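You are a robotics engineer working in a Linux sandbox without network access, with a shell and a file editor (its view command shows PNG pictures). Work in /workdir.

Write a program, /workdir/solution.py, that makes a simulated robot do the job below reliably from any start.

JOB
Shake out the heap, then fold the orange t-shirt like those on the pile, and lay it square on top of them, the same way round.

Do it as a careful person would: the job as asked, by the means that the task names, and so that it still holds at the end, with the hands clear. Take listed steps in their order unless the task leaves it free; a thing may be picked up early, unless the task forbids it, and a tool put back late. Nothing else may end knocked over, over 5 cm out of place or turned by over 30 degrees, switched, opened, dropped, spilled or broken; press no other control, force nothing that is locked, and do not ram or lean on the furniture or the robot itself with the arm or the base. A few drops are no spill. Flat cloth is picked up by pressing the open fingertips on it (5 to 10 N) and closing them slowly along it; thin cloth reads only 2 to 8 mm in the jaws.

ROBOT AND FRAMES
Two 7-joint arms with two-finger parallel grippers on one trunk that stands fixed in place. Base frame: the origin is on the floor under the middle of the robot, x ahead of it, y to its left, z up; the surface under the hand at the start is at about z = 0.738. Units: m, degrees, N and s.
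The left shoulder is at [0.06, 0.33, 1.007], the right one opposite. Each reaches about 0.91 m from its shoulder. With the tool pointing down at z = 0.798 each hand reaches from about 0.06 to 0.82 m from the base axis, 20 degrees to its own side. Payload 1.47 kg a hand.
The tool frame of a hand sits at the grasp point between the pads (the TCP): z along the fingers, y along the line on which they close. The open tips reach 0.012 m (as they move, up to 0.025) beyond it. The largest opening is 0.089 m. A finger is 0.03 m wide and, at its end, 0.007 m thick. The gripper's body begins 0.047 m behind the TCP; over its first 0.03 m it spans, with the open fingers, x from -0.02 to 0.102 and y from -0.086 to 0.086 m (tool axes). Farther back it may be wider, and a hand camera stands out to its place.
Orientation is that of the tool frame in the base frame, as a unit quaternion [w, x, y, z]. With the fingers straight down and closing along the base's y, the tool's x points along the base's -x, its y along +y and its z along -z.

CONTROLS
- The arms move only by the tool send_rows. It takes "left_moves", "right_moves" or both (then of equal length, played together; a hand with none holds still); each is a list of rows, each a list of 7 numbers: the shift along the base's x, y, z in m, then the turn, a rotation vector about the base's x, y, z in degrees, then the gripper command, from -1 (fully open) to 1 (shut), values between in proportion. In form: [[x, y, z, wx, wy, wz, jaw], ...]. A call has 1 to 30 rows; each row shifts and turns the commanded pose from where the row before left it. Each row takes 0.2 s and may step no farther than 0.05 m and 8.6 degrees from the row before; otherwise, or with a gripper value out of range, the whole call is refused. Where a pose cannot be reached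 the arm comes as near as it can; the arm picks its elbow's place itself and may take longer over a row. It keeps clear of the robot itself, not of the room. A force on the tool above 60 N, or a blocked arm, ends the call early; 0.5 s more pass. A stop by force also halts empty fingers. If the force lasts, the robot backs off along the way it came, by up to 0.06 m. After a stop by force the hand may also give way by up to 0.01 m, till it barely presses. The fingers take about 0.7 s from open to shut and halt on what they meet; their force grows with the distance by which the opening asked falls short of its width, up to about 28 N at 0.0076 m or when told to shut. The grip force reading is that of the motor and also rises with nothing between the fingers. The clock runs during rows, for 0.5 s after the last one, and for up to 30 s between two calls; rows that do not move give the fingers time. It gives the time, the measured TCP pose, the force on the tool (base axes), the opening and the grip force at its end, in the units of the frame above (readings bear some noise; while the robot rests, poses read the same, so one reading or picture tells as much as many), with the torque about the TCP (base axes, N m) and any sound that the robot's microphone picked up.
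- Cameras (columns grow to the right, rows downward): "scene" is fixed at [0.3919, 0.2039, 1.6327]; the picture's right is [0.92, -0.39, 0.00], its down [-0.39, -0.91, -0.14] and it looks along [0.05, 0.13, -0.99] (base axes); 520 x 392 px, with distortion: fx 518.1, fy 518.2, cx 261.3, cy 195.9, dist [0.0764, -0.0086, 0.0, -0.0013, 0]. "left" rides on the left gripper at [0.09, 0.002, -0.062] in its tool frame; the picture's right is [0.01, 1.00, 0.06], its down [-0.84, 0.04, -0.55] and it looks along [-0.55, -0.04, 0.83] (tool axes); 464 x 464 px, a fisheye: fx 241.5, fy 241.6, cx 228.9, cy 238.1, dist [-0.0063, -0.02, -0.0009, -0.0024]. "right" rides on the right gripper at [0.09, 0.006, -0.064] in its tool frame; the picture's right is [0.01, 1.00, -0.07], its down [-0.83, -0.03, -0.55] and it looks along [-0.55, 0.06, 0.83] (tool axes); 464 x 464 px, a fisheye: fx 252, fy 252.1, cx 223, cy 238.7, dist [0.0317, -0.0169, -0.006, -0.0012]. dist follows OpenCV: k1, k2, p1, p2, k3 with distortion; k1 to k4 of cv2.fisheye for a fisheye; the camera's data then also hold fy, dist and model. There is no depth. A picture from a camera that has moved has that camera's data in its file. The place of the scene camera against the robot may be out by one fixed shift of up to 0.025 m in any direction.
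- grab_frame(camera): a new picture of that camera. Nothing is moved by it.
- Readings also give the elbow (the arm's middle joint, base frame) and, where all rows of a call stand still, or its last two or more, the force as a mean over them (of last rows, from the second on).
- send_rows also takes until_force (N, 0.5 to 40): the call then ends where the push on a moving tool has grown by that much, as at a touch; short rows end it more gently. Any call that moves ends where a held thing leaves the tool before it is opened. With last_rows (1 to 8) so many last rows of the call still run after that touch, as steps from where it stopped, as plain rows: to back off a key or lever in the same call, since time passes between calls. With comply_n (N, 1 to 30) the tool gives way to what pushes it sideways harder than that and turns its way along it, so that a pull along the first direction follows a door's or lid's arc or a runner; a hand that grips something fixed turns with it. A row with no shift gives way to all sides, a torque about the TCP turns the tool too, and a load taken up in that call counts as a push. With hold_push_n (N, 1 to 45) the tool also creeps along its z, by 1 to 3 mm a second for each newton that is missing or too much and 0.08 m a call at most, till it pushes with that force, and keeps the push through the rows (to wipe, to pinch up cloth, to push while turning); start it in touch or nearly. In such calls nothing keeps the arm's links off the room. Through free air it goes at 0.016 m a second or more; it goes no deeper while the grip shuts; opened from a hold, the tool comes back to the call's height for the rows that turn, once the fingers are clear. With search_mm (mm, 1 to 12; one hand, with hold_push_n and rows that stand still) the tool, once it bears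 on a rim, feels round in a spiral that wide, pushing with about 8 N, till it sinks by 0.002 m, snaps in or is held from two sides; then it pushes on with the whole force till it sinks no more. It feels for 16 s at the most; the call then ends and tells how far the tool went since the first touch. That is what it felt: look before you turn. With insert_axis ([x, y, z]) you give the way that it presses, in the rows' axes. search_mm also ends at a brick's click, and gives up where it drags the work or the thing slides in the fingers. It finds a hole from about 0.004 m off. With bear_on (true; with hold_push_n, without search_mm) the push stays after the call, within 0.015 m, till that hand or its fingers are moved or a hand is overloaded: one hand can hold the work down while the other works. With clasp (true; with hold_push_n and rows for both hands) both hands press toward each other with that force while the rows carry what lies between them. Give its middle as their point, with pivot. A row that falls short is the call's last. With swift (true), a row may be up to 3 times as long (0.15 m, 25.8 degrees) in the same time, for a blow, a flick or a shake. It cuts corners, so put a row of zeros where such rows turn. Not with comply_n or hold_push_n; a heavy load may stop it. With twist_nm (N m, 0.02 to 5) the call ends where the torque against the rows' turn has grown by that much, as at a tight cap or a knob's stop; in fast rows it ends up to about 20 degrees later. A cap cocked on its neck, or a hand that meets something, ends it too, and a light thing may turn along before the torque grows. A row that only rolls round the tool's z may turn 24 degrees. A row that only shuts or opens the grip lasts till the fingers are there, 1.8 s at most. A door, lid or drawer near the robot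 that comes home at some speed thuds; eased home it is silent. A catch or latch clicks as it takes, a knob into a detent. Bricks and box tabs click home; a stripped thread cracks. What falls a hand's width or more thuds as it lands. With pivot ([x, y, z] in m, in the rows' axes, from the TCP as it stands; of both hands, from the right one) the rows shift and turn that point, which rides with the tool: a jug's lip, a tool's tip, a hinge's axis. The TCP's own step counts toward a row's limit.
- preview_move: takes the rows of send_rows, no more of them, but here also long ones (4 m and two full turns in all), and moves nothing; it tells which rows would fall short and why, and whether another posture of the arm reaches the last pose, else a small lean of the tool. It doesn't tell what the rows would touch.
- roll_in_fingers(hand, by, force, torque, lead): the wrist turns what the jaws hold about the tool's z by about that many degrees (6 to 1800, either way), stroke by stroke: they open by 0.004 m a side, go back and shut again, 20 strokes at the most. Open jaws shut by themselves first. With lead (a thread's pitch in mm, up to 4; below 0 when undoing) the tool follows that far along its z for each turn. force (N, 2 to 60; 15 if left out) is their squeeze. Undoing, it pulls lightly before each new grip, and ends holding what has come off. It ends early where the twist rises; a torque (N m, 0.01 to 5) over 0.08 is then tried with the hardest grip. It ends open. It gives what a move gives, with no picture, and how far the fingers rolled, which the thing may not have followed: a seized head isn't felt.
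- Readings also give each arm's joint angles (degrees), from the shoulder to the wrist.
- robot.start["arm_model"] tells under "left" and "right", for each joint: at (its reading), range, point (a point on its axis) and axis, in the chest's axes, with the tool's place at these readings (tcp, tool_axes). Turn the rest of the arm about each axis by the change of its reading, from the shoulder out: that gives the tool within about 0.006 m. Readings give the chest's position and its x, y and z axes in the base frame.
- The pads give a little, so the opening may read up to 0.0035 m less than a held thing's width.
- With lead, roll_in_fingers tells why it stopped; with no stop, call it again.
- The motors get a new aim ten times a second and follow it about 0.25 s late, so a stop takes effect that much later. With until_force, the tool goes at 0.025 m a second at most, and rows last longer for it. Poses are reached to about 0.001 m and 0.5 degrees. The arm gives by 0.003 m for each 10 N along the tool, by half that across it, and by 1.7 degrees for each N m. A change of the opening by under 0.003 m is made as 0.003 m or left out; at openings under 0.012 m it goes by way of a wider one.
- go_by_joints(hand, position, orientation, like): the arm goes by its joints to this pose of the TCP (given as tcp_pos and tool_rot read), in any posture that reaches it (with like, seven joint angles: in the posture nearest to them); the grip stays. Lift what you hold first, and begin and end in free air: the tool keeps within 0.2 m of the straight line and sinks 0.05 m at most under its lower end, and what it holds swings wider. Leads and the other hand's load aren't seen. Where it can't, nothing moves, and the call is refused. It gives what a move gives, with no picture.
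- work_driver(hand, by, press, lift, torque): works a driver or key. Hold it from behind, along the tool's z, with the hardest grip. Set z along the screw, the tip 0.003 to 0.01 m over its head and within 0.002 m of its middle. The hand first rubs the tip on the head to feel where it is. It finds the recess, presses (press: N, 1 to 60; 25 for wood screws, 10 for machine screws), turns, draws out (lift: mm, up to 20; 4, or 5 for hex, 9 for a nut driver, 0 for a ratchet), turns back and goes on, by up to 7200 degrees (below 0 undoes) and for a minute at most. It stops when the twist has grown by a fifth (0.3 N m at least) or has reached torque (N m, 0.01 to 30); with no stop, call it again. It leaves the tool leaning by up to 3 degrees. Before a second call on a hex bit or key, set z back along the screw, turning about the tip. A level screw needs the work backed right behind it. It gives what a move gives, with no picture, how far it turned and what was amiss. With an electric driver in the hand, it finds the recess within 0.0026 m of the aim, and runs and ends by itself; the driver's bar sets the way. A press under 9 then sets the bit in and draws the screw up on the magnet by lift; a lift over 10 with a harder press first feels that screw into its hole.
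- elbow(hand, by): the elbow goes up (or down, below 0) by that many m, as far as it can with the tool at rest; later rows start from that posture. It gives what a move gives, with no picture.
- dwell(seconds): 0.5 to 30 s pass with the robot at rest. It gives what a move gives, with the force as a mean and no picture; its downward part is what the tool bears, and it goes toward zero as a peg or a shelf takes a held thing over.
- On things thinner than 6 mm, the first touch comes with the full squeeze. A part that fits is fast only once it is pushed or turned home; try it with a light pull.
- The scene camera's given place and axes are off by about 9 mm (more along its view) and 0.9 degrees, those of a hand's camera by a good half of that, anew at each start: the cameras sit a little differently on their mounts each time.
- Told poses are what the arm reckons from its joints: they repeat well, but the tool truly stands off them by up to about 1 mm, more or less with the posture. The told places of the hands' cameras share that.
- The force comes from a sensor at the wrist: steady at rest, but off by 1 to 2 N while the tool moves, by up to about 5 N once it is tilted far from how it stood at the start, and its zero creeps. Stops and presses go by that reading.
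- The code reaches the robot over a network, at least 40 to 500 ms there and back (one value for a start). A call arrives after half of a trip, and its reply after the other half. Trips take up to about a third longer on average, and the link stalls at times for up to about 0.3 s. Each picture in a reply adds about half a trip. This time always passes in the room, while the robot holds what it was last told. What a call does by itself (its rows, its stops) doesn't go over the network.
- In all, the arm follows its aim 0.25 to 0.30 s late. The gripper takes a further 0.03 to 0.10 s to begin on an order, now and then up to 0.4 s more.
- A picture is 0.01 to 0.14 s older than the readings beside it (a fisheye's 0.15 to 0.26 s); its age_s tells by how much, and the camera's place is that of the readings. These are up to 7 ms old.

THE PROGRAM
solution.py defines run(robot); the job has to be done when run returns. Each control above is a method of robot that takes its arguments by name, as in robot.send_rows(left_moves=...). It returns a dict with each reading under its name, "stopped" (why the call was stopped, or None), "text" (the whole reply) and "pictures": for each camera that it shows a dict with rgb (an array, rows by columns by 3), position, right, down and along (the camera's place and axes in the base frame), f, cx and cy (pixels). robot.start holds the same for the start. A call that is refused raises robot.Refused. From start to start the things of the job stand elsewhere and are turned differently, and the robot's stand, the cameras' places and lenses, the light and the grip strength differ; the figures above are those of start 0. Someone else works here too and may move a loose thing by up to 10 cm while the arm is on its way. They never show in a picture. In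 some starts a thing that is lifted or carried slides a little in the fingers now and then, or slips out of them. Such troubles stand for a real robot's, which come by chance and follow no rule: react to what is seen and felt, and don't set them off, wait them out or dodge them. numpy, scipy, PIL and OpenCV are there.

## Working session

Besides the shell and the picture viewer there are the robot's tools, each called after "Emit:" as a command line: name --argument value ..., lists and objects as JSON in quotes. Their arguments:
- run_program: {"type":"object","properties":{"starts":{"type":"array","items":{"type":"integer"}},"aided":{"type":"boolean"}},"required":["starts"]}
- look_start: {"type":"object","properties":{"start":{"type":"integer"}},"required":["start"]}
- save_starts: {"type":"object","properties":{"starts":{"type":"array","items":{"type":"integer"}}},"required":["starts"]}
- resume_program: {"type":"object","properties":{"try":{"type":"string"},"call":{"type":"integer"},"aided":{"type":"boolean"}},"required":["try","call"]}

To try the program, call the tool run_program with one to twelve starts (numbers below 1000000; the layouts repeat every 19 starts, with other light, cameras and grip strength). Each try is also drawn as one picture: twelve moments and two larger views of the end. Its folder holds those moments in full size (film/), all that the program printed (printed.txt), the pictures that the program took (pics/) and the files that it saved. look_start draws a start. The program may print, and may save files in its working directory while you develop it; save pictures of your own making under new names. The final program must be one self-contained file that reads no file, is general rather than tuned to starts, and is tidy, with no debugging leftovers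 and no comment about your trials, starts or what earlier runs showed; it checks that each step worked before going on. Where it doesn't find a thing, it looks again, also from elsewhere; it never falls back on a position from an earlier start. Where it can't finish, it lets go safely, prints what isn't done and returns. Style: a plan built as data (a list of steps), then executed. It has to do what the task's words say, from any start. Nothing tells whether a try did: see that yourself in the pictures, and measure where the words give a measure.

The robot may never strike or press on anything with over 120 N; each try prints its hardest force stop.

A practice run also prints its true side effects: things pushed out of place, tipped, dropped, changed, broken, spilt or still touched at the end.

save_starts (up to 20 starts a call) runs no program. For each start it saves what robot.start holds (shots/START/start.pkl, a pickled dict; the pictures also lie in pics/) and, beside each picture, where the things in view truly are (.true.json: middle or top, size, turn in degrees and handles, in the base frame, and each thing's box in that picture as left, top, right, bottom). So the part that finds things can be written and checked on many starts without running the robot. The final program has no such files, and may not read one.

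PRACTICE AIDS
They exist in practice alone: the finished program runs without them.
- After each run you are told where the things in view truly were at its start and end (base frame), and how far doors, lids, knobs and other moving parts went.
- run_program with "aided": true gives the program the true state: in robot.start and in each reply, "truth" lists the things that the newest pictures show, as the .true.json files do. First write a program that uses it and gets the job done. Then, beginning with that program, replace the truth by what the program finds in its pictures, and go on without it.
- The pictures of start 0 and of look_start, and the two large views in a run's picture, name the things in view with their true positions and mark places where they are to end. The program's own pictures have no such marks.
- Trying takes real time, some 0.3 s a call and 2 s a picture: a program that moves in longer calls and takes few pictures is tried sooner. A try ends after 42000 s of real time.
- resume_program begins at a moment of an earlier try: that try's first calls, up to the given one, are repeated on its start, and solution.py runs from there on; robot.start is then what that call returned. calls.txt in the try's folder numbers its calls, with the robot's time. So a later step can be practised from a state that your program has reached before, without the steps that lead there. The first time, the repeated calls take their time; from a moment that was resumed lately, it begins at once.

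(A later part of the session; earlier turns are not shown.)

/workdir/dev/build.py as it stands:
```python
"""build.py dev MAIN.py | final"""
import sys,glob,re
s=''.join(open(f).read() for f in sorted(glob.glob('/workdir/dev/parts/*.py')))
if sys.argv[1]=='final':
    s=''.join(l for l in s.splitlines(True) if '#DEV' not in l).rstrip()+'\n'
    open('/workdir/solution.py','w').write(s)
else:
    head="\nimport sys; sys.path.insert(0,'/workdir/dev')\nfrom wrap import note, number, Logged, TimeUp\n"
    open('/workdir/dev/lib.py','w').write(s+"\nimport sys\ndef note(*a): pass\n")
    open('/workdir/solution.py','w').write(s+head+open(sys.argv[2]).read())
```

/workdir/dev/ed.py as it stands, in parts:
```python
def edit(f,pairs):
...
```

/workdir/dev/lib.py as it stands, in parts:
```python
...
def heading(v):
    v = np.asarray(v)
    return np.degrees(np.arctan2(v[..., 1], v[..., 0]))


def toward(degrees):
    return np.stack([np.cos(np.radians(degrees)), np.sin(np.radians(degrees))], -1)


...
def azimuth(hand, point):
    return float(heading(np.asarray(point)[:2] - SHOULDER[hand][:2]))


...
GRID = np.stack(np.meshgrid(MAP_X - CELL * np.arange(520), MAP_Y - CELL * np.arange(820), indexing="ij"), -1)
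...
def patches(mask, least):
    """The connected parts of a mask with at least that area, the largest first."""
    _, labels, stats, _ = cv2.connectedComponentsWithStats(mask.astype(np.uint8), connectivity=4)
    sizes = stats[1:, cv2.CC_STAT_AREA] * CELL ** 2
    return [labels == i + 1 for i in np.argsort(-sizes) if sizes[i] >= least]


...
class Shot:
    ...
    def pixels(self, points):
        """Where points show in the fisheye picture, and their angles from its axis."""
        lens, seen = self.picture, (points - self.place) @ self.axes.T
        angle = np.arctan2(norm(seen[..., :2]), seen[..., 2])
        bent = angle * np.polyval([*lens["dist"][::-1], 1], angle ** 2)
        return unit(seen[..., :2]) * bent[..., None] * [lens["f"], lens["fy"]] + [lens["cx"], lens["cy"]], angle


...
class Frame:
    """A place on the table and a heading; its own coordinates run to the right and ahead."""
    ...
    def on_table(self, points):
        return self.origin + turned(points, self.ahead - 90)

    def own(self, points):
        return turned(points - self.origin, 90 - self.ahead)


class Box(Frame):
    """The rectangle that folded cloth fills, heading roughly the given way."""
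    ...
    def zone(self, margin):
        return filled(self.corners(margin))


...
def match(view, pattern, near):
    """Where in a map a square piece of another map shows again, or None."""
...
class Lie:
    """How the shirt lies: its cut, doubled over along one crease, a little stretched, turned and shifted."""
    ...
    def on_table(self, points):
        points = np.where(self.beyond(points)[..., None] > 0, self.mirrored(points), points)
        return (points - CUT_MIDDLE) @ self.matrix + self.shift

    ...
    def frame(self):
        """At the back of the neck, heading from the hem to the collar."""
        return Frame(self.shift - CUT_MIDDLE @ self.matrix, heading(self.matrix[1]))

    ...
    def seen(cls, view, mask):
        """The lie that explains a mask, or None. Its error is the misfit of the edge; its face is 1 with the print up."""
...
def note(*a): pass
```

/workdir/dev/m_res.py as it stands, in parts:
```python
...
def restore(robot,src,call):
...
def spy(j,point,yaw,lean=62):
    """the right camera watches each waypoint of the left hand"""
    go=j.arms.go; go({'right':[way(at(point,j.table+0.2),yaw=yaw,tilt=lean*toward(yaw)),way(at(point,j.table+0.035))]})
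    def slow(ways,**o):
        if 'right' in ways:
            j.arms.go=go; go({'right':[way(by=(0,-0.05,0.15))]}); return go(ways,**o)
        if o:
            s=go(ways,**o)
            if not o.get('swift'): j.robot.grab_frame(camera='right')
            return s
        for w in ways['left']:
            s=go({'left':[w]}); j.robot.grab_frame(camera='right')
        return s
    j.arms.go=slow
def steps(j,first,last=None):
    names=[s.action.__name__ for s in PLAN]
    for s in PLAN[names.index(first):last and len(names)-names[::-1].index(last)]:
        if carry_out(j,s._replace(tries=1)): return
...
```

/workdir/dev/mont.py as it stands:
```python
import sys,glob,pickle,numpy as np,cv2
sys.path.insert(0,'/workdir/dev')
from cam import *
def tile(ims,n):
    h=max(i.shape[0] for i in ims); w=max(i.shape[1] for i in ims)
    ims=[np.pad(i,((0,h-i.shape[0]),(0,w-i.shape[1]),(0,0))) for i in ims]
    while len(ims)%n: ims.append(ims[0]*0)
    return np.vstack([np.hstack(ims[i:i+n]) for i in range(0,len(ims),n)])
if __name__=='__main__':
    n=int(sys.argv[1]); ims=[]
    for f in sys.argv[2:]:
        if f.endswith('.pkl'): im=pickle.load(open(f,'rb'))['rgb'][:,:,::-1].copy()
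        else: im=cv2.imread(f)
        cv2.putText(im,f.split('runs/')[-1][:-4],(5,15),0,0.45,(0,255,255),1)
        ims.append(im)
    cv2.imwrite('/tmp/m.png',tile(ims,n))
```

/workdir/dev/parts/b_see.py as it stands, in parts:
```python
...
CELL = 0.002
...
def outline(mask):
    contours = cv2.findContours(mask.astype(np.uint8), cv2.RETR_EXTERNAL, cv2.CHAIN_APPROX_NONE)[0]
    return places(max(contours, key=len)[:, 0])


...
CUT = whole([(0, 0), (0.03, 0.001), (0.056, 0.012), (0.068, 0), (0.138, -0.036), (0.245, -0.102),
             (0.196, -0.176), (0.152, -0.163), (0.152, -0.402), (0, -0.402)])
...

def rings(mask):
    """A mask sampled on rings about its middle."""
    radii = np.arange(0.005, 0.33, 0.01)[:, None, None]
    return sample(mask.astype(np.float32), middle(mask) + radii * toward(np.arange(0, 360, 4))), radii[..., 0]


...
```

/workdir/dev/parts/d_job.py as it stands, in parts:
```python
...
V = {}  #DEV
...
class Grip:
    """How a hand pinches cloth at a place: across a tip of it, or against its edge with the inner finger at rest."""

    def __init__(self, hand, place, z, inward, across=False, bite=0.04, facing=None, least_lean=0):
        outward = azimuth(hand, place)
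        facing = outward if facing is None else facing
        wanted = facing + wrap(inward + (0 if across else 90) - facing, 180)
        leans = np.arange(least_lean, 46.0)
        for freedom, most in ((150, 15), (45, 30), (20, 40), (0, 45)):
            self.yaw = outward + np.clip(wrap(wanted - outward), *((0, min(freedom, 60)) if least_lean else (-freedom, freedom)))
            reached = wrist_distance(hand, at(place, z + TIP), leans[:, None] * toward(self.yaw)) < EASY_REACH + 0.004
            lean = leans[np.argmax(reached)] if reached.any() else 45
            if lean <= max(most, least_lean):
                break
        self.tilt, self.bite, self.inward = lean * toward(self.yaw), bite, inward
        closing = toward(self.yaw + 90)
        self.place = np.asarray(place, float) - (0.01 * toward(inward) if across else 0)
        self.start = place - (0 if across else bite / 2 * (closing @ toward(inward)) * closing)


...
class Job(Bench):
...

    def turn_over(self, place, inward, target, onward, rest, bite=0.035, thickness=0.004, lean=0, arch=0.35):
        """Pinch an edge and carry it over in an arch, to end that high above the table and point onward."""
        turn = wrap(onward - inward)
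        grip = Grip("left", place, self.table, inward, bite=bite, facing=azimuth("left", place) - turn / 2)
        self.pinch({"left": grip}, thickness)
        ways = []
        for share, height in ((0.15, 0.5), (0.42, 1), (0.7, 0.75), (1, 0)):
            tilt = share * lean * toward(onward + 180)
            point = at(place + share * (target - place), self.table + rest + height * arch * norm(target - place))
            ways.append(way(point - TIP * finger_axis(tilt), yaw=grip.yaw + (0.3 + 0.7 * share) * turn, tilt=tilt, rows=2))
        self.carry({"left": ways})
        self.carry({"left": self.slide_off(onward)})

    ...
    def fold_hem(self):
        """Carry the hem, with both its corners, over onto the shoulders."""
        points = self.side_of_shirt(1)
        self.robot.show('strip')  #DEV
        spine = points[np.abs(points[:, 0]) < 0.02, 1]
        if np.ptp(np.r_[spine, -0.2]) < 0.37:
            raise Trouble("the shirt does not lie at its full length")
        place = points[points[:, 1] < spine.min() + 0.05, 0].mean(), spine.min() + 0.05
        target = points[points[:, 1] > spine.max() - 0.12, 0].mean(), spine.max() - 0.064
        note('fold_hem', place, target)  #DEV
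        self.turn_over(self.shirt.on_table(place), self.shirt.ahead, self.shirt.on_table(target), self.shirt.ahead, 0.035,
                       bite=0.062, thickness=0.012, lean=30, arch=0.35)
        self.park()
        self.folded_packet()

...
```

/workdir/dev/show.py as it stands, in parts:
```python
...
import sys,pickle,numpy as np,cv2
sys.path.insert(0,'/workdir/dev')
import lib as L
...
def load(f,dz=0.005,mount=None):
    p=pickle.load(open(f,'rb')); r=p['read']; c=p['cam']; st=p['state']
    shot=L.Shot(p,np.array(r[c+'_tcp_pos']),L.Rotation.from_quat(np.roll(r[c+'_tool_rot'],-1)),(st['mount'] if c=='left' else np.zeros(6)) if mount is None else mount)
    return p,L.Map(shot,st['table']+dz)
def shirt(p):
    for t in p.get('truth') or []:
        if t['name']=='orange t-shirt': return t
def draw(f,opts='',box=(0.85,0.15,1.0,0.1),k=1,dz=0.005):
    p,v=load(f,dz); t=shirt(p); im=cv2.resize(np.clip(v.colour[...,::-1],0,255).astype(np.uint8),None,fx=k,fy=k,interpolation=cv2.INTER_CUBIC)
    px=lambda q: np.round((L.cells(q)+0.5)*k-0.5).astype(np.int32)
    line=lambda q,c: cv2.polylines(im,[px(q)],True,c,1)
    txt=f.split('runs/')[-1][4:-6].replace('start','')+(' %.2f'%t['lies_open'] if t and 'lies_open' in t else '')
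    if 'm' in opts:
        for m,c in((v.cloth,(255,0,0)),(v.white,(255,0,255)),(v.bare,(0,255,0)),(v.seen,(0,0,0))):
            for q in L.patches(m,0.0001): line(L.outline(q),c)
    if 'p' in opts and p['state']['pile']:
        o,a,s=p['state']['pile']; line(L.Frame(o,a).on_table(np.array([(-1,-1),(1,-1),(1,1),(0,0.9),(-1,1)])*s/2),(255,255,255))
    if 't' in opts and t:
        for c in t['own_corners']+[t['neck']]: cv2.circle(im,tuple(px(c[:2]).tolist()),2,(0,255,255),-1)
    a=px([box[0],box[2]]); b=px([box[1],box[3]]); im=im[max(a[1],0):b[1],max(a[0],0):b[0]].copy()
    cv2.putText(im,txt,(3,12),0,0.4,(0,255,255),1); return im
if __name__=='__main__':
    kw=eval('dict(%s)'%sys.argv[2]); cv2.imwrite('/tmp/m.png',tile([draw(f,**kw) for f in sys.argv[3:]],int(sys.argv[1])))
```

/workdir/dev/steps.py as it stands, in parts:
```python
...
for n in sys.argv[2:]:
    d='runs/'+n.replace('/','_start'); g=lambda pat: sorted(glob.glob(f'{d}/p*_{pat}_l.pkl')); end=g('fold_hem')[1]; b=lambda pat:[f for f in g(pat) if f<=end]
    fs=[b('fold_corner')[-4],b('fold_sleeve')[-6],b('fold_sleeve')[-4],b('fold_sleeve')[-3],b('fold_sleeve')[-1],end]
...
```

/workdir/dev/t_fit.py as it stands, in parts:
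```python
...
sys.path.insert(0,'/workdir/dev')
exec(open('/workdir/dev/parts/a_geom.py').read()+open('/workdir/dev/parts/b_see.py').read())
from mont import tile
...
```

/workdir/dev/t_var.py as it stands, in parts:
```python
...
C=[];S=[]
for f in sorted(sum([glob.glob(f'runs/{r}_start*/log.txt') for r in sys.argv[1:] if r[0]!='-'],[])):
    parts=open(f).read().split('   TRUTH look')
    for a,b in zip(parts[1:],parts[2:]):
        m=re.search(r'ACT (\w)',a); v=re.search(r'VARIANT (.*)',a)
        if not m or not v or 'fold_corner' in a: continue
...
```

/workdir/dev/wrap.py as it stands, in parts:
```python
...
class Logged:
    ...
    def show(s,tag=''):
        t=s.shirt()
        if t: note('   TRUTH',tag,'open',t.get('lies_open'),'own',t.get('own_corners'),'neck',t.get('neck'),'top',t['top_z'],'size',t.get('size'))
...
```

```bash
cd /workdir && cat > dev/spy.py <<'E'
"""spy.py RUN_start pattern cols: the right camera's pictures"""
import sys,glob,pickle,numpy as np,cv2
sys.path.insert(0,'/workdir/dev')
from show import *
rows=[]; box=eval(sys.argv[4]) if len(sys.argv)>4 else (0,260,20,444); k=float(sys.argv[5]) if len(sys.argv)>5 else 1
for d in sys.argv[1].split(','):
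  for f in sorted(glob.glob(f'runs/{d}*/p*{sys.argv[2]}*_r.pkl')):
    p=pickle.load(open(f,'rb')); t=shirt(p); im=cv2.resize(p['rgb'][box[0]:box[1],box[2]:box[3],::-1],None,fx=k,fy=k,interpolation=cv2.INTER_CUBIC)
    cv2.putText(im,f.split('/')[-1][:4]+(' top %d'%(1000*(t['top_z']-p['state']['table'])) if t else ''),(2,12),0,0.42,(0,255,255),1); rows.append(im)
cv2.imwrite('/tmp/m.png',tile(rows,int(sys.argv[3])))
E
python3 dev/spy.py 014 '' 4; grep -v "real [0-9]*$" runs/014_start62/log.txt | cut -c1-170
```

```text
[1] spy real 6 t=667.0  r:[0.5506, 0.1997, 0.7783] F[-0.3, 0.5, 7.0] w0.0888 q[167, -97, -106, 92, 18, 10, -118]
[2] steps/fold_hem/side_of_shirt/look/find_shirt/shoot/slow real 3 t=668.2  l:[0.4194, 0.5495, 1.2801] F[0.5, -0.3, -0.1] w0.0888 q[-32, -5, -2, 71, 6, 106, -33]
   TRUTH strip open 0.48 own [[0.666, 0.395, 0.754], [0.65, 0.398, 0.776], [0.369, 0.448, 0.764], [0.352, 0.38, 0.754]] neck [0.265, 0.39, 0.741] top 0.776 size None
fold_hem (-0.0027387243087320873, -0.3799157060941627) (-0.0006739958661386747, -0.07683374185252707)
[4] steps/fold_hem/turn_over/pinch/slow real 4 t=670.0  l:[0.6622, 0.3997, 0.9091] F[1.3, -0.6, 1.2] w0.0622 q[-15, 30, 11, 87, -6, 64, 88]
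[5] steps/fold_hem/turn_over/pinch/slow real 5 t=671.4  l:[0.6609, 0.3995, 0.7832] F[0.5, -0.3, -0.4] w0.0622 q[-14, 39, 9, 94, -8, 48, 89]
[7] steps/fold_hem/turn_over/pinch/slow real 12 t=673.4 stopped in row 4 (left hand): the force on the tool changed by as much as was asked; the c l:[0.663, 0.4002, 0.765
[9] steps/fold_hem/turn_over/pinch/slow real 21 t=675.3  l:[0.6347, 0.3986, 0.7692] F[2.6, -0.5, 6.1] w0.0063 q[-14, 36, 8, 102, -7, 42, 90]
[11] steps/fold_hem/turn_over/pinch/slow real 12 t=676.2  l:[0.6347, 0.3986, 0.7692] F[2.6, -0.5, 6.3] w0.0063 q[-14, 36, 8, 102, -7, 42, 90]
[13] steps/fold_hem/turn_over/carry/slow real 16 t=677.4  l:[0.5796, 0.3981, 0.8471] F[0.1, -0.5, -0.3] w0.0063 q[-17, 16, 10, 118, -4, 41, 86]
[15] steps/fold_hem/turn_over/carry/slow real 20 t=678.9  l:[0.4977, 0.3967, 0.9046] F[0.1, -0.3, -0.3] w0.0059 q[-19, -8, 10, 141, 6, 35, 78]
[17] steps/fold_hem/turn_over/carry/slow real 17 t=680.0  l:[0.4098, 0.3938, 0.8768] F[-0.3, -0.1, -0.3] w0.0059 q[-15, -26, 5, 166, 15, 20, 68]
[19] steps/fold_hem/turn_over/carry/slow real 17 t=681.3  l:[0.315, 0.3933, 0.797] F[0.0, -0.3, 0.3] w0.0059 q[-14, -26, -2, 177, 17, 21, 60]
[21] steps/fold_hem/turn_over/carry/slow real 11 t=682.4  l:[0.3097, 0.392, 0.7947] F[0.3, -0.3, -0.1] w0.0281 q[-15, -25, -1, 176, 16, 24, 61]
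[23] steps/fold_hem/turn_over/carry/slow real 9 t=683.5  l:[0.274, 0.3925, 0.8009] F[-0.4, -0.4, -0.4] w0.0281 q[-20, -32, -1, 177, 12, 36, 61]
[25] steps/fold_hem/turn_over/carry/slow real 8 t=684.6  l:[0.2744, 0.3916, 0.8894] F[-0.3, -0.2, -0.3] w0.0281 q[-23, -62, -1, 177, 10, 57, 64]
[27] steps/fold_hem/park/slow real 3 t=686.9  r:[0.5515, 0.1507, 0.9243] F[-0.6, 0.1, 0.1] w0.0888 q[155, -79, -100, 107, 21, 10, -105]
[28] steps/fold_hem/park/slow real 1 t=688.8  l:[0.4198, 0.5503, 1.2803] F[0.0, 0.0, -0.2] w0.0281 q[4, -6, -35, 71, 2, 105, -30] r:[0.3596, -0.3997, 1.0491] F[-0.2, -0.8
[29] steps/fold_hem/folded_packet/look/find_shirt/shoot real 1 t=690.1  l:[0.42, 0.5498, 1.2802] F[0.0, -0.3, -0.5] w0.0281 q[4, -6, -34, 71, 2, 105, -30]
CHECK packet [0.3709 0.3953] -181.6492 [0.175  0.2152] 0.9856
```

View /tmp/m.png

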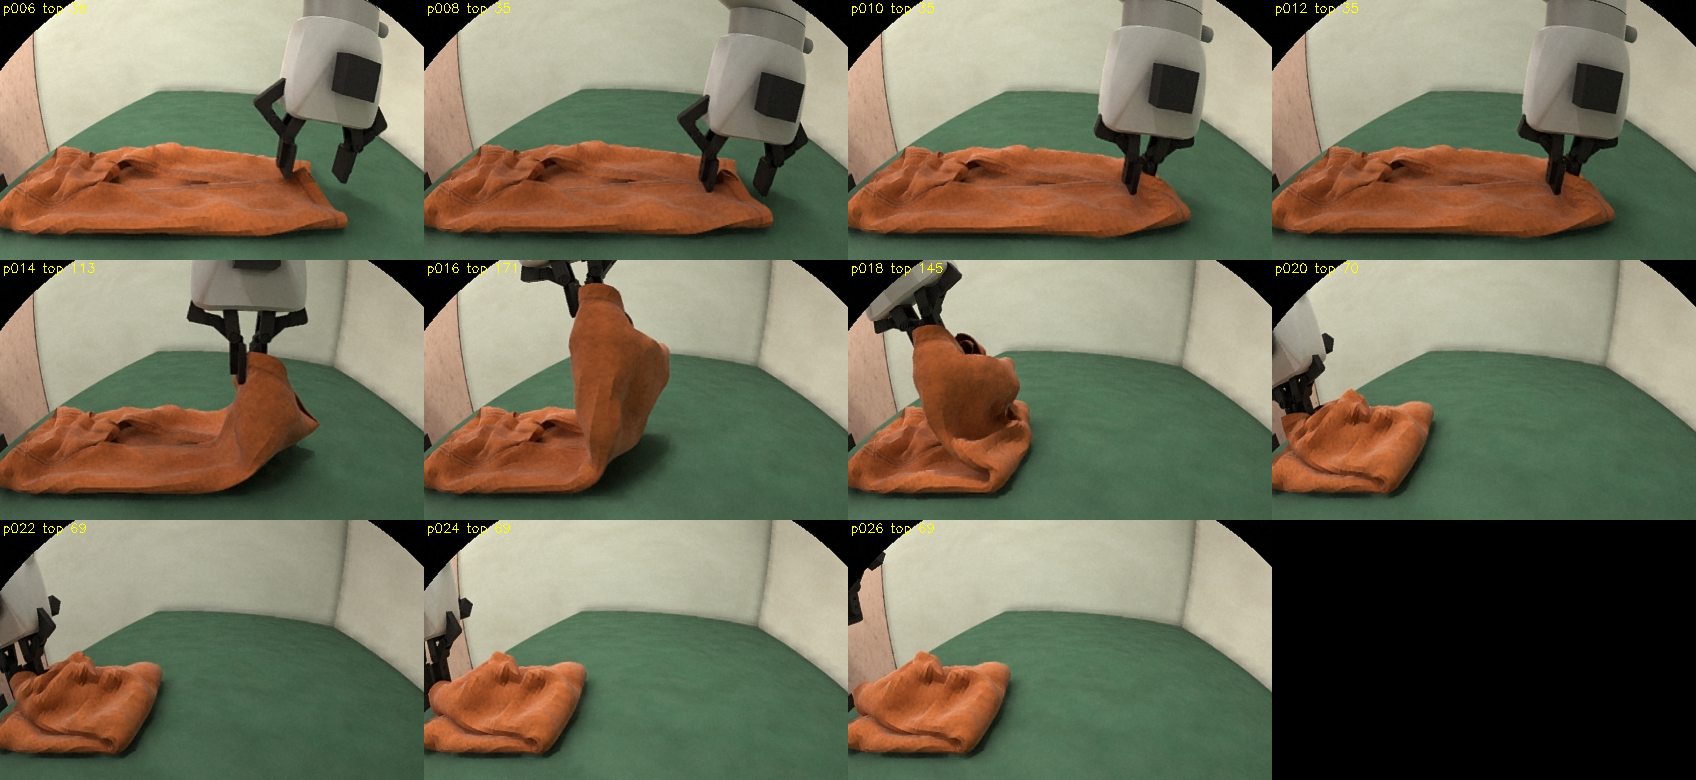

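```bash
cd /workdir && python3 - <<'E'
import sys; sys.path.insert(0,'dev'); from ed import edit
edit('d_job.py',[
('''    """How a hand pinches cloth at a place: across a tip of it, or against its edge with the inner finger at rest."""

    def __init__(self, hand, place, z, inward, across=False, bite=0.04, facing=None, least_lean=0):''',
'''    """How a hand pinches cloth at a place: across a tip of it, or against its edge with the inner finger at rest.

    With scoop it leans inward, so that the outer finger runs on the table and takes the lowest layer too.
    """

    def __init__(self, hand, place, z, inward, across=False, bite=0.04, facing=None, least_lean=0, scoop=0):'''),
("self.tilt, self.bite, self.inward = lean * toward(self.yaw), bite, inward","self.tilt, self.bite = lean * toward(self.yaw) + scoop * toward(inward), bite"),
("bite=0.035, thickness=0.004, lean=0, arch=0.35):","bite=0.035, thickness=0.004, scoop=5, lean=0):"),
("bite=bite, facing=azimuth(\"left\", place) - turn / 2)","bite=bite, facing=azimuth(\"left\", place) - turn / 2, scoop=scoop)"),
("height * arch * norm","height * 0.35 * norm"),
("thickness=0.012, lean=30, arch=0.35)","thickness=0.012, scoop=V.get('hs', 8), lean=30)"),
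])
E
sed -i 's/j.table+0.035))/j.table+0.05))/' dev/m_res.py
cat > dev/exp.py <<'E'
def experiment(robot):
    j=restore(robot,'013_start62',347)
    spy(j,(0.48,0.17),90,75)
    steps(j,'fold_hem','fold_hem')
E
python3 dev/build.py dev dev/m_res.py; python3 - <<'E'
import re,glob,numpy as np
for d in sorted(glob.glob('/workdir/runs/013_start*')):
    s=open(d+'/log.txt').read(); tb=float(re.search(r'table ([\d.]+)',s).group(1)); out=[]
    for who in('fold_corner','fold_sleeve','fold_hem','lay_on_pile'):
        L=[l for l in s.split('\n') if re.match(r'\[\d+\] '+who+r'\S*/pinch',l)]
        o=[]
        for l in L:
            for h,z,w in re.findall(r' ([lr]):\[[^,]*,[^,]*, ([\d.]+)\] F\S* \S* \S* w([\d.]+)',l):
                if 'stopped' in l or float(w)<0.02: o.append('%s%.0f/%.1f'%(h,(float(z)-tb)*1e3,float(w)*1e3))
        out.append(' '.join(list(dict.fromkeys(o))[:4]))
    print(d[-2:],' | '.join(out))
E
```

```text
60 l27/35.3 l27/2.3 l27/34.7 l27/2.0 | l27/39.6 l27/2.9 l26/40.0 | l26/61.9 l30/5.2 | l26/70.7 r28/70.4 l33/6.8 r35/8.5
61 l27/35.1 l26/2.4 l26/35.1 l27/2.4 | l26/39.6 l27/7.2 l26/2.7 | l26/62.1 l30/6.0 | l25/70.8 r26/70.8 l32/6.3 r32/6.0
62 l26/35.2 l26/2.2 l27/34.8 | l27/39.6 l27/3.0 l26/39.6 | l26/62.2 l30/6.3 | l24/71.8 r28/68.1 l30/5.2 r34/7.8
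63 l27/35.5 l26/2.7 l27/34.3 l27/3.2 | l26/39.9 l26/2.7 l26/40.5 l27/2.7 | l27/62.1 l30/5.6 | l24/71.2 r27/71.2 l30/5.6 r33/6.8
64 l27/34.8 l26/2.4 | l26/39.6 l27/2.8 l27/39.6 l28/2.4 | l26/62.8 l30/6.4 | l25/71.2 r28/71.2 l32/6.8 r35/6.4
65 l26/35.3 l26/2.3 | l27/40.3 l27/3.3 l26/40.3 l26/2.3 | l26/61.7 l29/5.0 | l24/71.3 r26/70.3 l30/6.9 r31/6.3
66 l27/35.2 l27/2.0 l26/2.4 | l27/40.4 l27/3.2 l27/2.8 | l25/62.0 l29/6.4 | l24/70.8 r27/71.2 l29/5.2 r32/6.8
68 l29/35.2 l29/1.9 l27/34.8 l27/2.2 | l26/40.3 l27/3.0 l27/40.3 | l26/62.2 l29/5.9 | 
72 l28/34.9 l28/2.6 l27/34.9 l27/2.6 | l27/40.3 l28/2.9 l26/39.7 l27/2.9 | l26/62.1 l30/6.1 | 
74  |  |  | 
77 l28/34.7 l28/2.3 l26/34.7 l26/2.8 | l27/39.6 l27/2.8 l26/39.6 l26/3.7 | l27/62.8 l30/4.8 | l24/71.3 r27/70.8 l29/3.9 r32/5.5
91 l30/34.8 l29/2.0 l27/34.8 l26/2.4 | l27/40.0 l27/2.8 l26/39.6 l27/2.4 | l26/61.6 l30/6.4 | l25/71.2 r27/70.8 l32/7.2 r35/7.6
```

Emit:
resume_program --try "013_start62" --call 347 --aided true

```text
start 62: the program ran to its end; ended at 693 s after 30 calls; force stops 0; side effects: none; picture: runs/015_start62/film.png
truly, at the start (base frame, m): orange t-shirt middle [0.474, 0.322, 0.775], its own corners (two of the hem, then the upper outer ends) [[0.482, 0.288, 0.741], [0.505, 0.311, 0.741], [0.534, 0.381, 0.74], [0.551, 0.248, 0.744]], the middle of its top edge [0.456, 0.385, 0.745], 17% lying open; folded orange t-shirt middle [0.401, -0.004, 0.769]; folded orange t-shirt middle [0.406, 0.003, 0.749]
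truly, at the end (base frame, m): orange t-shirt middle [0.376, 0.395, 0.753], its own corners (two of the hem, then the upper outer ends) [[0.282, 0.384, 0.748], [0.281, 0.39, 0.742], [0.358, 0.446, 0.751], [0.349, 0.379, 0.752]], the middle of its top edge [0.265, 0.39, 0.741], 25% lying open
```

```bash
cd /workdir; python3 dev/spy.py 015 '' 4; grep "pinch\|CHECK\|TROU" runs/015_start62/log.txt | grep -v "real [0-9]*$" | sed 's/stopped.*the c//' | cut -c1-150
```

```text
[4] steps/fold_hem/turn_over/pinch/slow real 6 t=670.5  l:[0.6611, 0.4002, 0.9056] F[0.1, -0.5, -0.3] w0.0622 q[-12, 37, 9, 75, -6, 77, 88]
[5] steps/fold_hem/turn_over/pinch/slow real 5 t=672.5  l:[0.6619, 0.3994, 0.7846] F[0.3, -0.8, -0.1] w0.0622 q[-12, 45, 7, 82, -7, 62, 89]
[7] steps/fold_hem/turn_over/pinch/slow real 11 t=674.4  l:[0.6616, 0.3988, 0.7645] F[0.5, -0.8, 0.1] w0.0622 q[-11, 46, 7, 82, -7, 60, 89]
[9] steps/fold_hem/turn_over/pinch/slow real 24 t=676.2  l:[0.6337, 0.398, 0.7681] F[2.7, -0.6, 5.9] w0.0067 q[-12, 41, 7, 92, -6, 56, 89]
[11] steps/fold_hem/turn_over/pinch/slow real 12 t=677.2  l:[0.6337, 0.398, 0.7681] F[2.7, -0.3, 5.6] w0.0067 q[-12, 41, 7, 92, -6, 56, 89]
CHECK packet [0.3695 0.3949] -179.6492 [0.1756 0.211 ] 0.9914
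```

View /tmp/m.png

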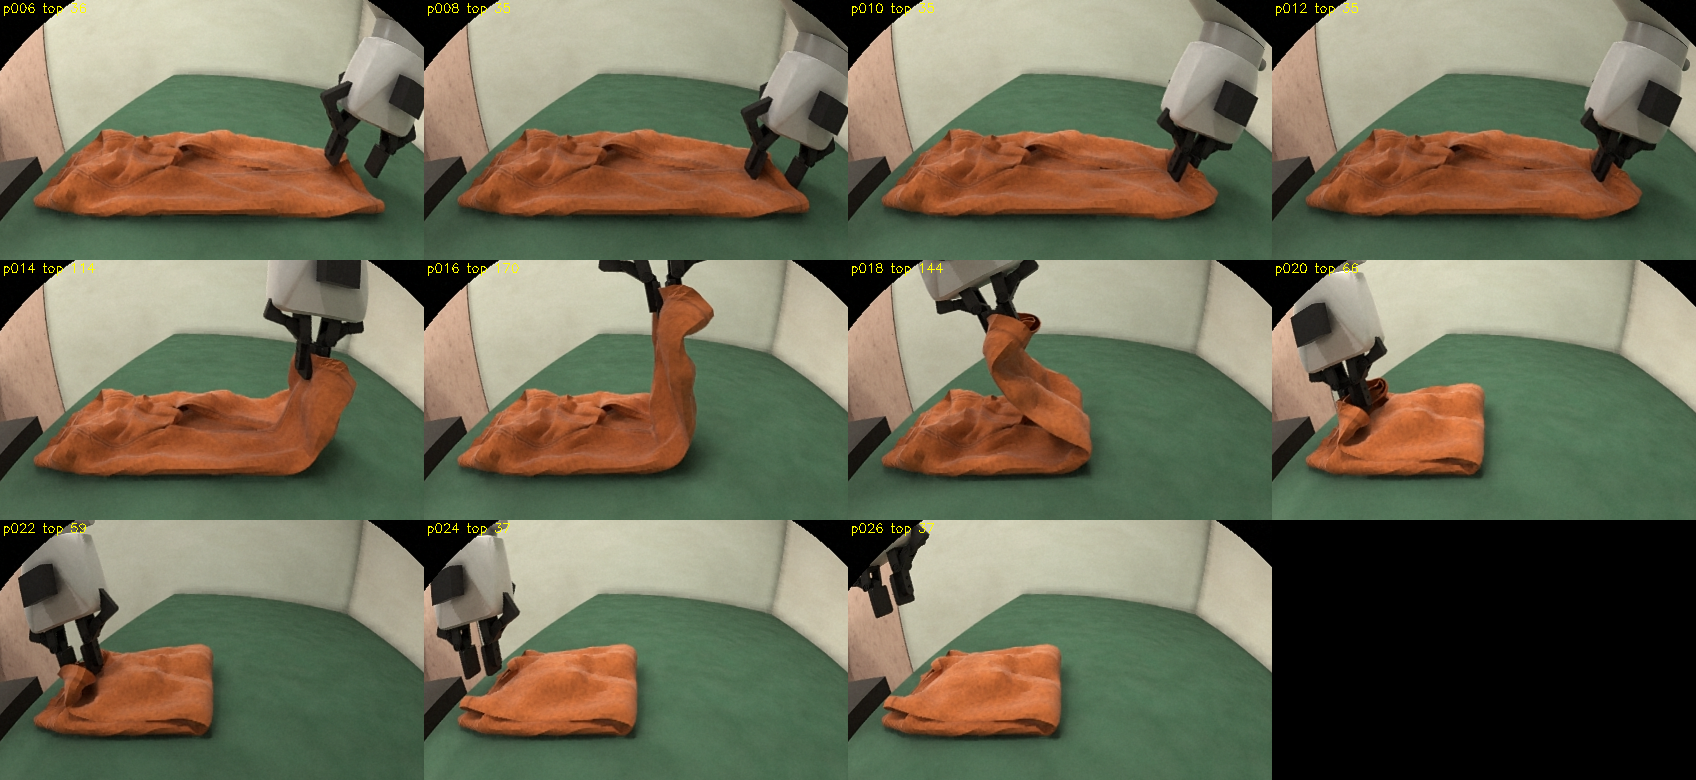

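```bash
cd /workdir && cat > dev/t_neck.py <<'E'
import sys,glob,re,numpy as np,cv2
sys.path.insert(0,'/workdir/dev')
from show import *
for d in sorted(sum([glob.glob(f'runs/{r}_start*') for r in sys.argv[1:]],[])):
    g=lambda pat: sorted(glob.glob(f'{d}/p*_{pat}_l.pkl'))
    if len(g('fold_hem'))<2: continue
    def get(f):
        p,v=load(f); B=L.Box.__new__(L.Box); B.origin,B.ahead,B.size=p['state']['pile']; return p,v,L.patches(v.cloth&~B.zone(0.03),0.012)[0]
    p,v,m=get([f for f in g('spread') if f<g('fold_hem')[0]][-1]); F=L.Lie.seen(v,m).frame(); n0=F.own(np.array(shirt(p)['neck'][:2]))
    p,v,m=get(g('fold_hem')[0]); n1=F.own(np.array(shirt(p)['neck'][:2])); P=F.own(L.GRID[m]); top=P[abs(P[:,0])<0.02,1].max()
    ed=[[P[abs(P[:,1]-y)<0.01,0].min(),P[abs(P[:,1]-y)<0.01,0].max()] for y in(-0.05,-0.11,-0.2,-0.37)]
    p,v,m=get(g('fold_hem')[1]); B=L.Box(m,F.ahead,3); n2=B.own(np.array(shirt(p)['neck'][:2]))
    I=lambda x:np.round(np.array(x)*1000).astype(int).tolist()
    print(d[5:],'neck in frame',I(n0),I(n1),'mid',I(P[P[:,1]>top-0.12,0].mean()),'edges',I(ed),'neck in packet',I(n2),I(B.size))
E
python3 dev/t_neck.py 012 013
```

```text
012_start48 neck in frame [22, -23] [26, -14] mid 16 edges [[-83, 114], [-77, 110], [-66, 100], [-45, 93]] neck in packet [10, 95] [187, 202]
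012_start50 neck in frame [1, -16] [18, -11] mid 13 edges [[-75, 109], [-78, 106], [-76, 94], [-58, 89]] neck in packet [3, 103] [181, 217]
012_start51 neck in frame [0, -8] [2, -12] mid -8 edges [[-95, 78], [-95, 86], [-96, 82], [-92, 64]] neck in packet [7, 96] [187, 207]
012_start52 neck in frame [-10, -8] [2, -17] mid 0 edges [[-94, 102], [-89, 91], [-86, 81], [-67, 73]] neck in packet [-2, 101] [182, 214]
012_start54 neck in frame [-1, -9] [22, -5] mid 21 edges [[-73, 122], [-74, 128], [-72, 107], [-48, 103]] neck in packet [-6, 101] [193, 211]
012_start55 neck in frame [0, -8] [1, -9] mid -4 edges [[-97, 94], [-87, 85], [-88, 85], [-80, 71]] neck in packet [4, 102] [176, 220]
012_start56 neck in frame [7, -8] [30, -4] mid 24 edges [[-74, 125], [-76, 131], [-64, 104], [-49, 93]] neck in packet [6, 107] [194, 225]
012_start57 neck in frame [-1, -5] [-5, -12] mid -18 edges [[-110, 68], [-105, 77], [-86, 73], [-75, 67]] neck in packet [13, 103] [178, 222]
012_start59 neck in frame [6, -9] [32, -10] mid 22 edges [[-71, 126], [-80, 126], [-70, 99], [-49, 96]] neck in packet [3, 102] [193, 222]
013_start60 neck in frame [-2, -14] [-3, -15] mid -18 edges [[-101, 66], [-95, 61], [-98, 70], [-81, 78]] neck in packet [23, 102] [169, 211]
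013_start61 neck in frame [-4, -23] [-1, -23] mid -3 edges [[-98, 94], [-92, 88], [-91, 79], [-77, 80]] neck in packet [2, 105] [181, 215]
013_start62 neck in frame [-3, -15] [-2, -14] mid -1 edges [[-91, 91], [-89, 88], [-91, 85], [-83, 79]] neck in packet [-2, 106] [174, 216]
013_start63 neck in frame [-2, -20] [1, -25] mid -3 edges [[-93, 90], [-85, 87], [-78, 69], [-71, 75]] neck in packet [1, 102] [177, 222]
013_start64 neck in frame [-2, -14] [-1, -13] mid -1 edges [[-92, 94], [-92, 95], [-91, 89], [-78, 75]] neck in packet [-6, 98] [189, 210]
013_start65 neck in frame [9, -15] [10, -15] mid 6 edges [[-70, 86], [-76, 83], [-83, 89], [-81, 82]] neck in packet [1, 109] [161, 228]
013_start66 neck in frame [14, -24] [17, -22] mid 1 edges [[-87, 99], [-89, 90], [-88, 81], [-80, 76]] neck in packet [11, 103] [178, 215]
013_start68 neck in frame [-9, -99] [0, -19] mid -12 edges [[-97, 76], [-95, 83], [-89, 93], [-80, 80]] neck in packet [5, 106] [178, 223]
013_start72 neck in frame [-8, -18] [-7, -18] mid -6 edges [[-96, 91], [-88, 84], [-86, 89], [-74, 80]] neck in packet [-2, 107] [179, 228]
013_start77 neck in frame [9, -30] [9, -30] mid -9 edges [[-93, 68], [-91, 87], [-91, 80], [-71, 75]] neck in packet [13, 107] [175, 224]
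013_start91 neck in frame [10, -6] [11, -5] mid 0 edges [[-90, 95], [-95, 89], [-89, 90], [-81, 77]] neck in packet [9, 106] [180, 220]
```

```bash
cd /workdir && python3 - <<'E'
import sys; sys.path.insert(0,'dev'); from ed import edit
edit('b_see.py',[('''def rings(mask):''','''def find_neck(frame, mask):
    """The back of the neck, between the collar's two points at the end that the frame heads to; None if they do not show."""
    points, across = frame.own(outline(mask)), np.arange(-0.064, 0.065, CELL)
    wanted, best, least = np.interp(np.abs(across), *CUT[:5].T), None, V.get('least', 0.0028)
    for x in np.arange(-0.04, 0.04, CELL / 2):
        rest = np.where(np.abs(points[:, 0] - x - across[:, None]) < CELL, points[:, 1], -1).max(1) - wanted
        line = np.polyfit(across, rest, 1)
        misfit = np.std(rest - np.polyval(line, across))
        if misfit < least:
            best, least = np.array([x, line[1]]), misfit
    note('NECK', best, least); V['misfit'] = least  #DEV
    return best


def rings(mask):''')])
E
python3 dev/build.py dev dev/m_res.py; cat > dev/t_neck2.py <<'E'
import sys,glob,re,numpy as np,cv2
sys.path.insert(0,'/workdir/dev')
from show import *
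L.V['least']=1
I=lambda x:np.round(np.array(x)*1000).astype(int).tolist()
for d in sorted(sum([glob.glob(f'runs/{r}_start*') for r in sys.argv[1:]],[])):
    g=lambda pat: sorted(glob.glob(f'{d}/p*_{pat}_l.pkl'))
    if len(g('fold_hem'))<2: continue
    def get(f):
        p,v=load(f); B=L.Box.__new__(L.Box); B.origin,B.ahead,B.size=p['state']['pile']; return p,v,L.patches(v.cloth&~B.zone(0.03),0.012)[0]
    def test(F,p,m):
        n=L.find_neck(F,m); return '%s %.1f'%(I(n-F.own(np.array(shirt(p)['neck'][:2]))),1000*L.V['misfit'])
    p,v,m=get([f for f in g('spread') if f<g('fold_hem')[0]][-1]); F=L.Lie.seen(v,m).frame(); o=[test(F,p,m)]
    for f in (g('fold_sleeve')[0],g('fold_hem')[0]): p,v,m=get(f); o+=[test(F,p,m)]
    p,v,m=get(g('fold_hem')[1]); o+=[test(L.Box(m,F.ahead,3),p,m)]
    print(d[5:],*['%-16s'%x for x in o])
E
python3 dev/t_neck2.py 012 013
```

```text
012_start48 [0, 3] 1.5       [1, 3] 1.1       [0, 2] 1.4       [1, 2] 1.9      
012_start50 [-5, 2] 2.6      [0, 1] 1.0       [2, 1] 1.5       [1, 0] 1.5      
012_start51 [-2, 5] 2.1      [-2, 4] 1.2      [-2, 4] 1.9      [-2, 3] 2.7     
012_start52 [-3, 3] 1.3      [-2, 3] 0.8      [0, 2] 1.4       [0, 1] 1.3      
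012_start54 [-2, 3] 1.3      [0, 2] 1.2       [0, 1] 1.1       [1, 1] 1.2      
012_start55 [-2, 4] 1.6      [-2, 3] 0.9      [1, 4] 1.5       [-1, 3] 2.0     
012_start56 [-3, 3] 1.2      [-1, 3] 0.9      [0, 2] 1.1       [-1, 2] 1.1     
012_start57 [-3, 3] 1.1      [-3, 1] 0.9      [-4, 2] 1.3      [-3, 3] 1.9     
012_start59 [0, 5] 1.1       [-2, 4] 1.0      [-1, 4] 1.2      [-1, 4] 1.1     
013_start60 [-12, 1] 5.2     [-11, 2] 4.6     [-13, -1] 5.5    [-6, -4] 5.2    
013_start61 [-2, 5] 2.3      [-1, 1] 1.6      [-1, 1] 1.6      [0, -1] 1.6     
013_start62 [0, 1] 2.3       [1, -1] 2.0      [1, -1] 1.8      [0, -2] 1.6     
013_start63 [2, 3] 2.3       [3, 1] 1.2       [3, 2] 1.7       [3, 3] 2.0      
013_start64 [-3, 6] 2.4      [0, 4] 1.3       [-1, 5] 2.0      [-1, 3] 1.7     
013_start65 [0, 3] 1.6       [0, 1] 1.3       [0, 0] 1.3       [1, 1] 1.3      
013_start66 [1, 2] 1.2       [0, 2] 1.0       [-1, 0] 1.7      [0, -1] 1.3     
013_start68 [20, 38] 3.0     [8, 10] 3.2      [5, -8] 5.4      [5, -8] 5.2     
013_start72 [3, 3] 1.4       [2, 2] 1.0       [4, 1] 1.0       [4, 1] 0.9      
013_start77 [30, -16] 3.4    [2, -6] 5.0      [8, -11] 5.8     [8, -11] 5.3    
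013_start91 [-1, 3] 1.6      [0, 2] 1.3       [0, 1] 1.1       [0, 0] 1.2      
```

```bash
cd /workdir && cat > dev/t_neck3.py <<'E'
import sys,glob,re,numpy as np,cv2
sys.path.insert(0,'/workdir/dev')
from show import *
L.V['least']=1; rows=[]
for d in sorted(sum([glob.glob(f'runs/{r}_start*') for r in sys.argv[1:]],[])):
    o=[]; log=open(d+'/log.txt').read()
    for f in sorted(glob.glob(f'{d}/p*_spread_l.pkl')):
        p=pickle.load(open(f,'rb')); t=shirt(p)
        if not t or t['lies_open']<0.85: continue
        p,v=load(f); B=L.Box.__new__(L.Box); B.origin,B.ahead,B.size=p['state']['pile']; m=L.patches(v.cloth&~B.zone(0.03),0.012)[0]
        n=np.array(t['neck'][:2]); F=L.Frame(n,L.heading(n-np.array(t['own_corners'])[:2,:2].mean(0))); e=L.find_neck(F,m)
        c=int(f.split('/p')[-1][:3]); a=re.findall(r'ACT (\w)',log[:log.index('[%d]'%c)]); o.append('%s%.0f'%(a[-1],1e4*L.V['misfit'])+('!'if abs(e[0])>0.007 else ''))
        if L.V['misfit']>0.0027 and a[-1]=='C':
            X,Y=np.meshgrid(np.arange(0.17,-0.17,-0.0011),np.arange(-0.08,0.05,0.0011)); P=F.on_table(np.dstack([X,Y]))
            im=cv2.remap(p['rgb'][...,::-1].copy(),v.shot.pixels(np.dstack([P,np.full(X.shape,v.z)]))[0].astype(np.float32),None,cv2.INTER_CUBIC); cv2.putText(im,d[-2:]+' '+o[-1],(2,11),0,0.4,(0,255,255),1); rows.append(im)
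    print(d[5:],*o)
cv2.imwrite('/tmp/m.png',tile(rows[:36],6))
E
python3 dev/t_neck3.py 013
```

```text
013_start60 C37 C14 S16 C24 C19 S17 C14 S12 C14 S18 C17 S22 C11 S12 S14 C65 S52!
013_start61 C17 S21 C21 S23 C38 C33 C16 S18 C20 S17 C13 S14 C18 C14 C22
013_start62 C31! C16 S13 C20 S20 C22 S21 C31 S26 C22 S21 C23 S24 S23
013_start63 C22 S24 C23 S23 C33! C18 S21 C23 C20 S23
013_start64 C29 S29 C19 C18 S20 C28 C30 C25 C18 C20 C28 C24 C15 S16 C25 C26 C25 C22 S24
013_start65 C17 S15 C11 S14 C43! S27! C10 S10 C12 S13 C14 S13 C14 S15 S16
013_start66 C16 S14 C19 S14 C41 S20 C55 S52 C16 S16 C12 S11 C16 S15 C30 S23! C14 S13 C13 S12
013_start68 C12 S10 C16 S14 C20 S21 C25 S26 C13 S15 C19 C22! S30!
013_start72 C19 S17 C28 C20 S17 C35 S31 S25! C15 S14
013_start74 C22! C18 S16
013_start77 C13 S12 C34 C37! C11 S11 C16 S17 C40 S41 C34 C11 S12 C22 S46 C12 S14 C36! S28!
013_start91 C16 S17 C44 C14 S15 C13 S14 C22 C13 S14 C26 C11 S10 S13 C16
```

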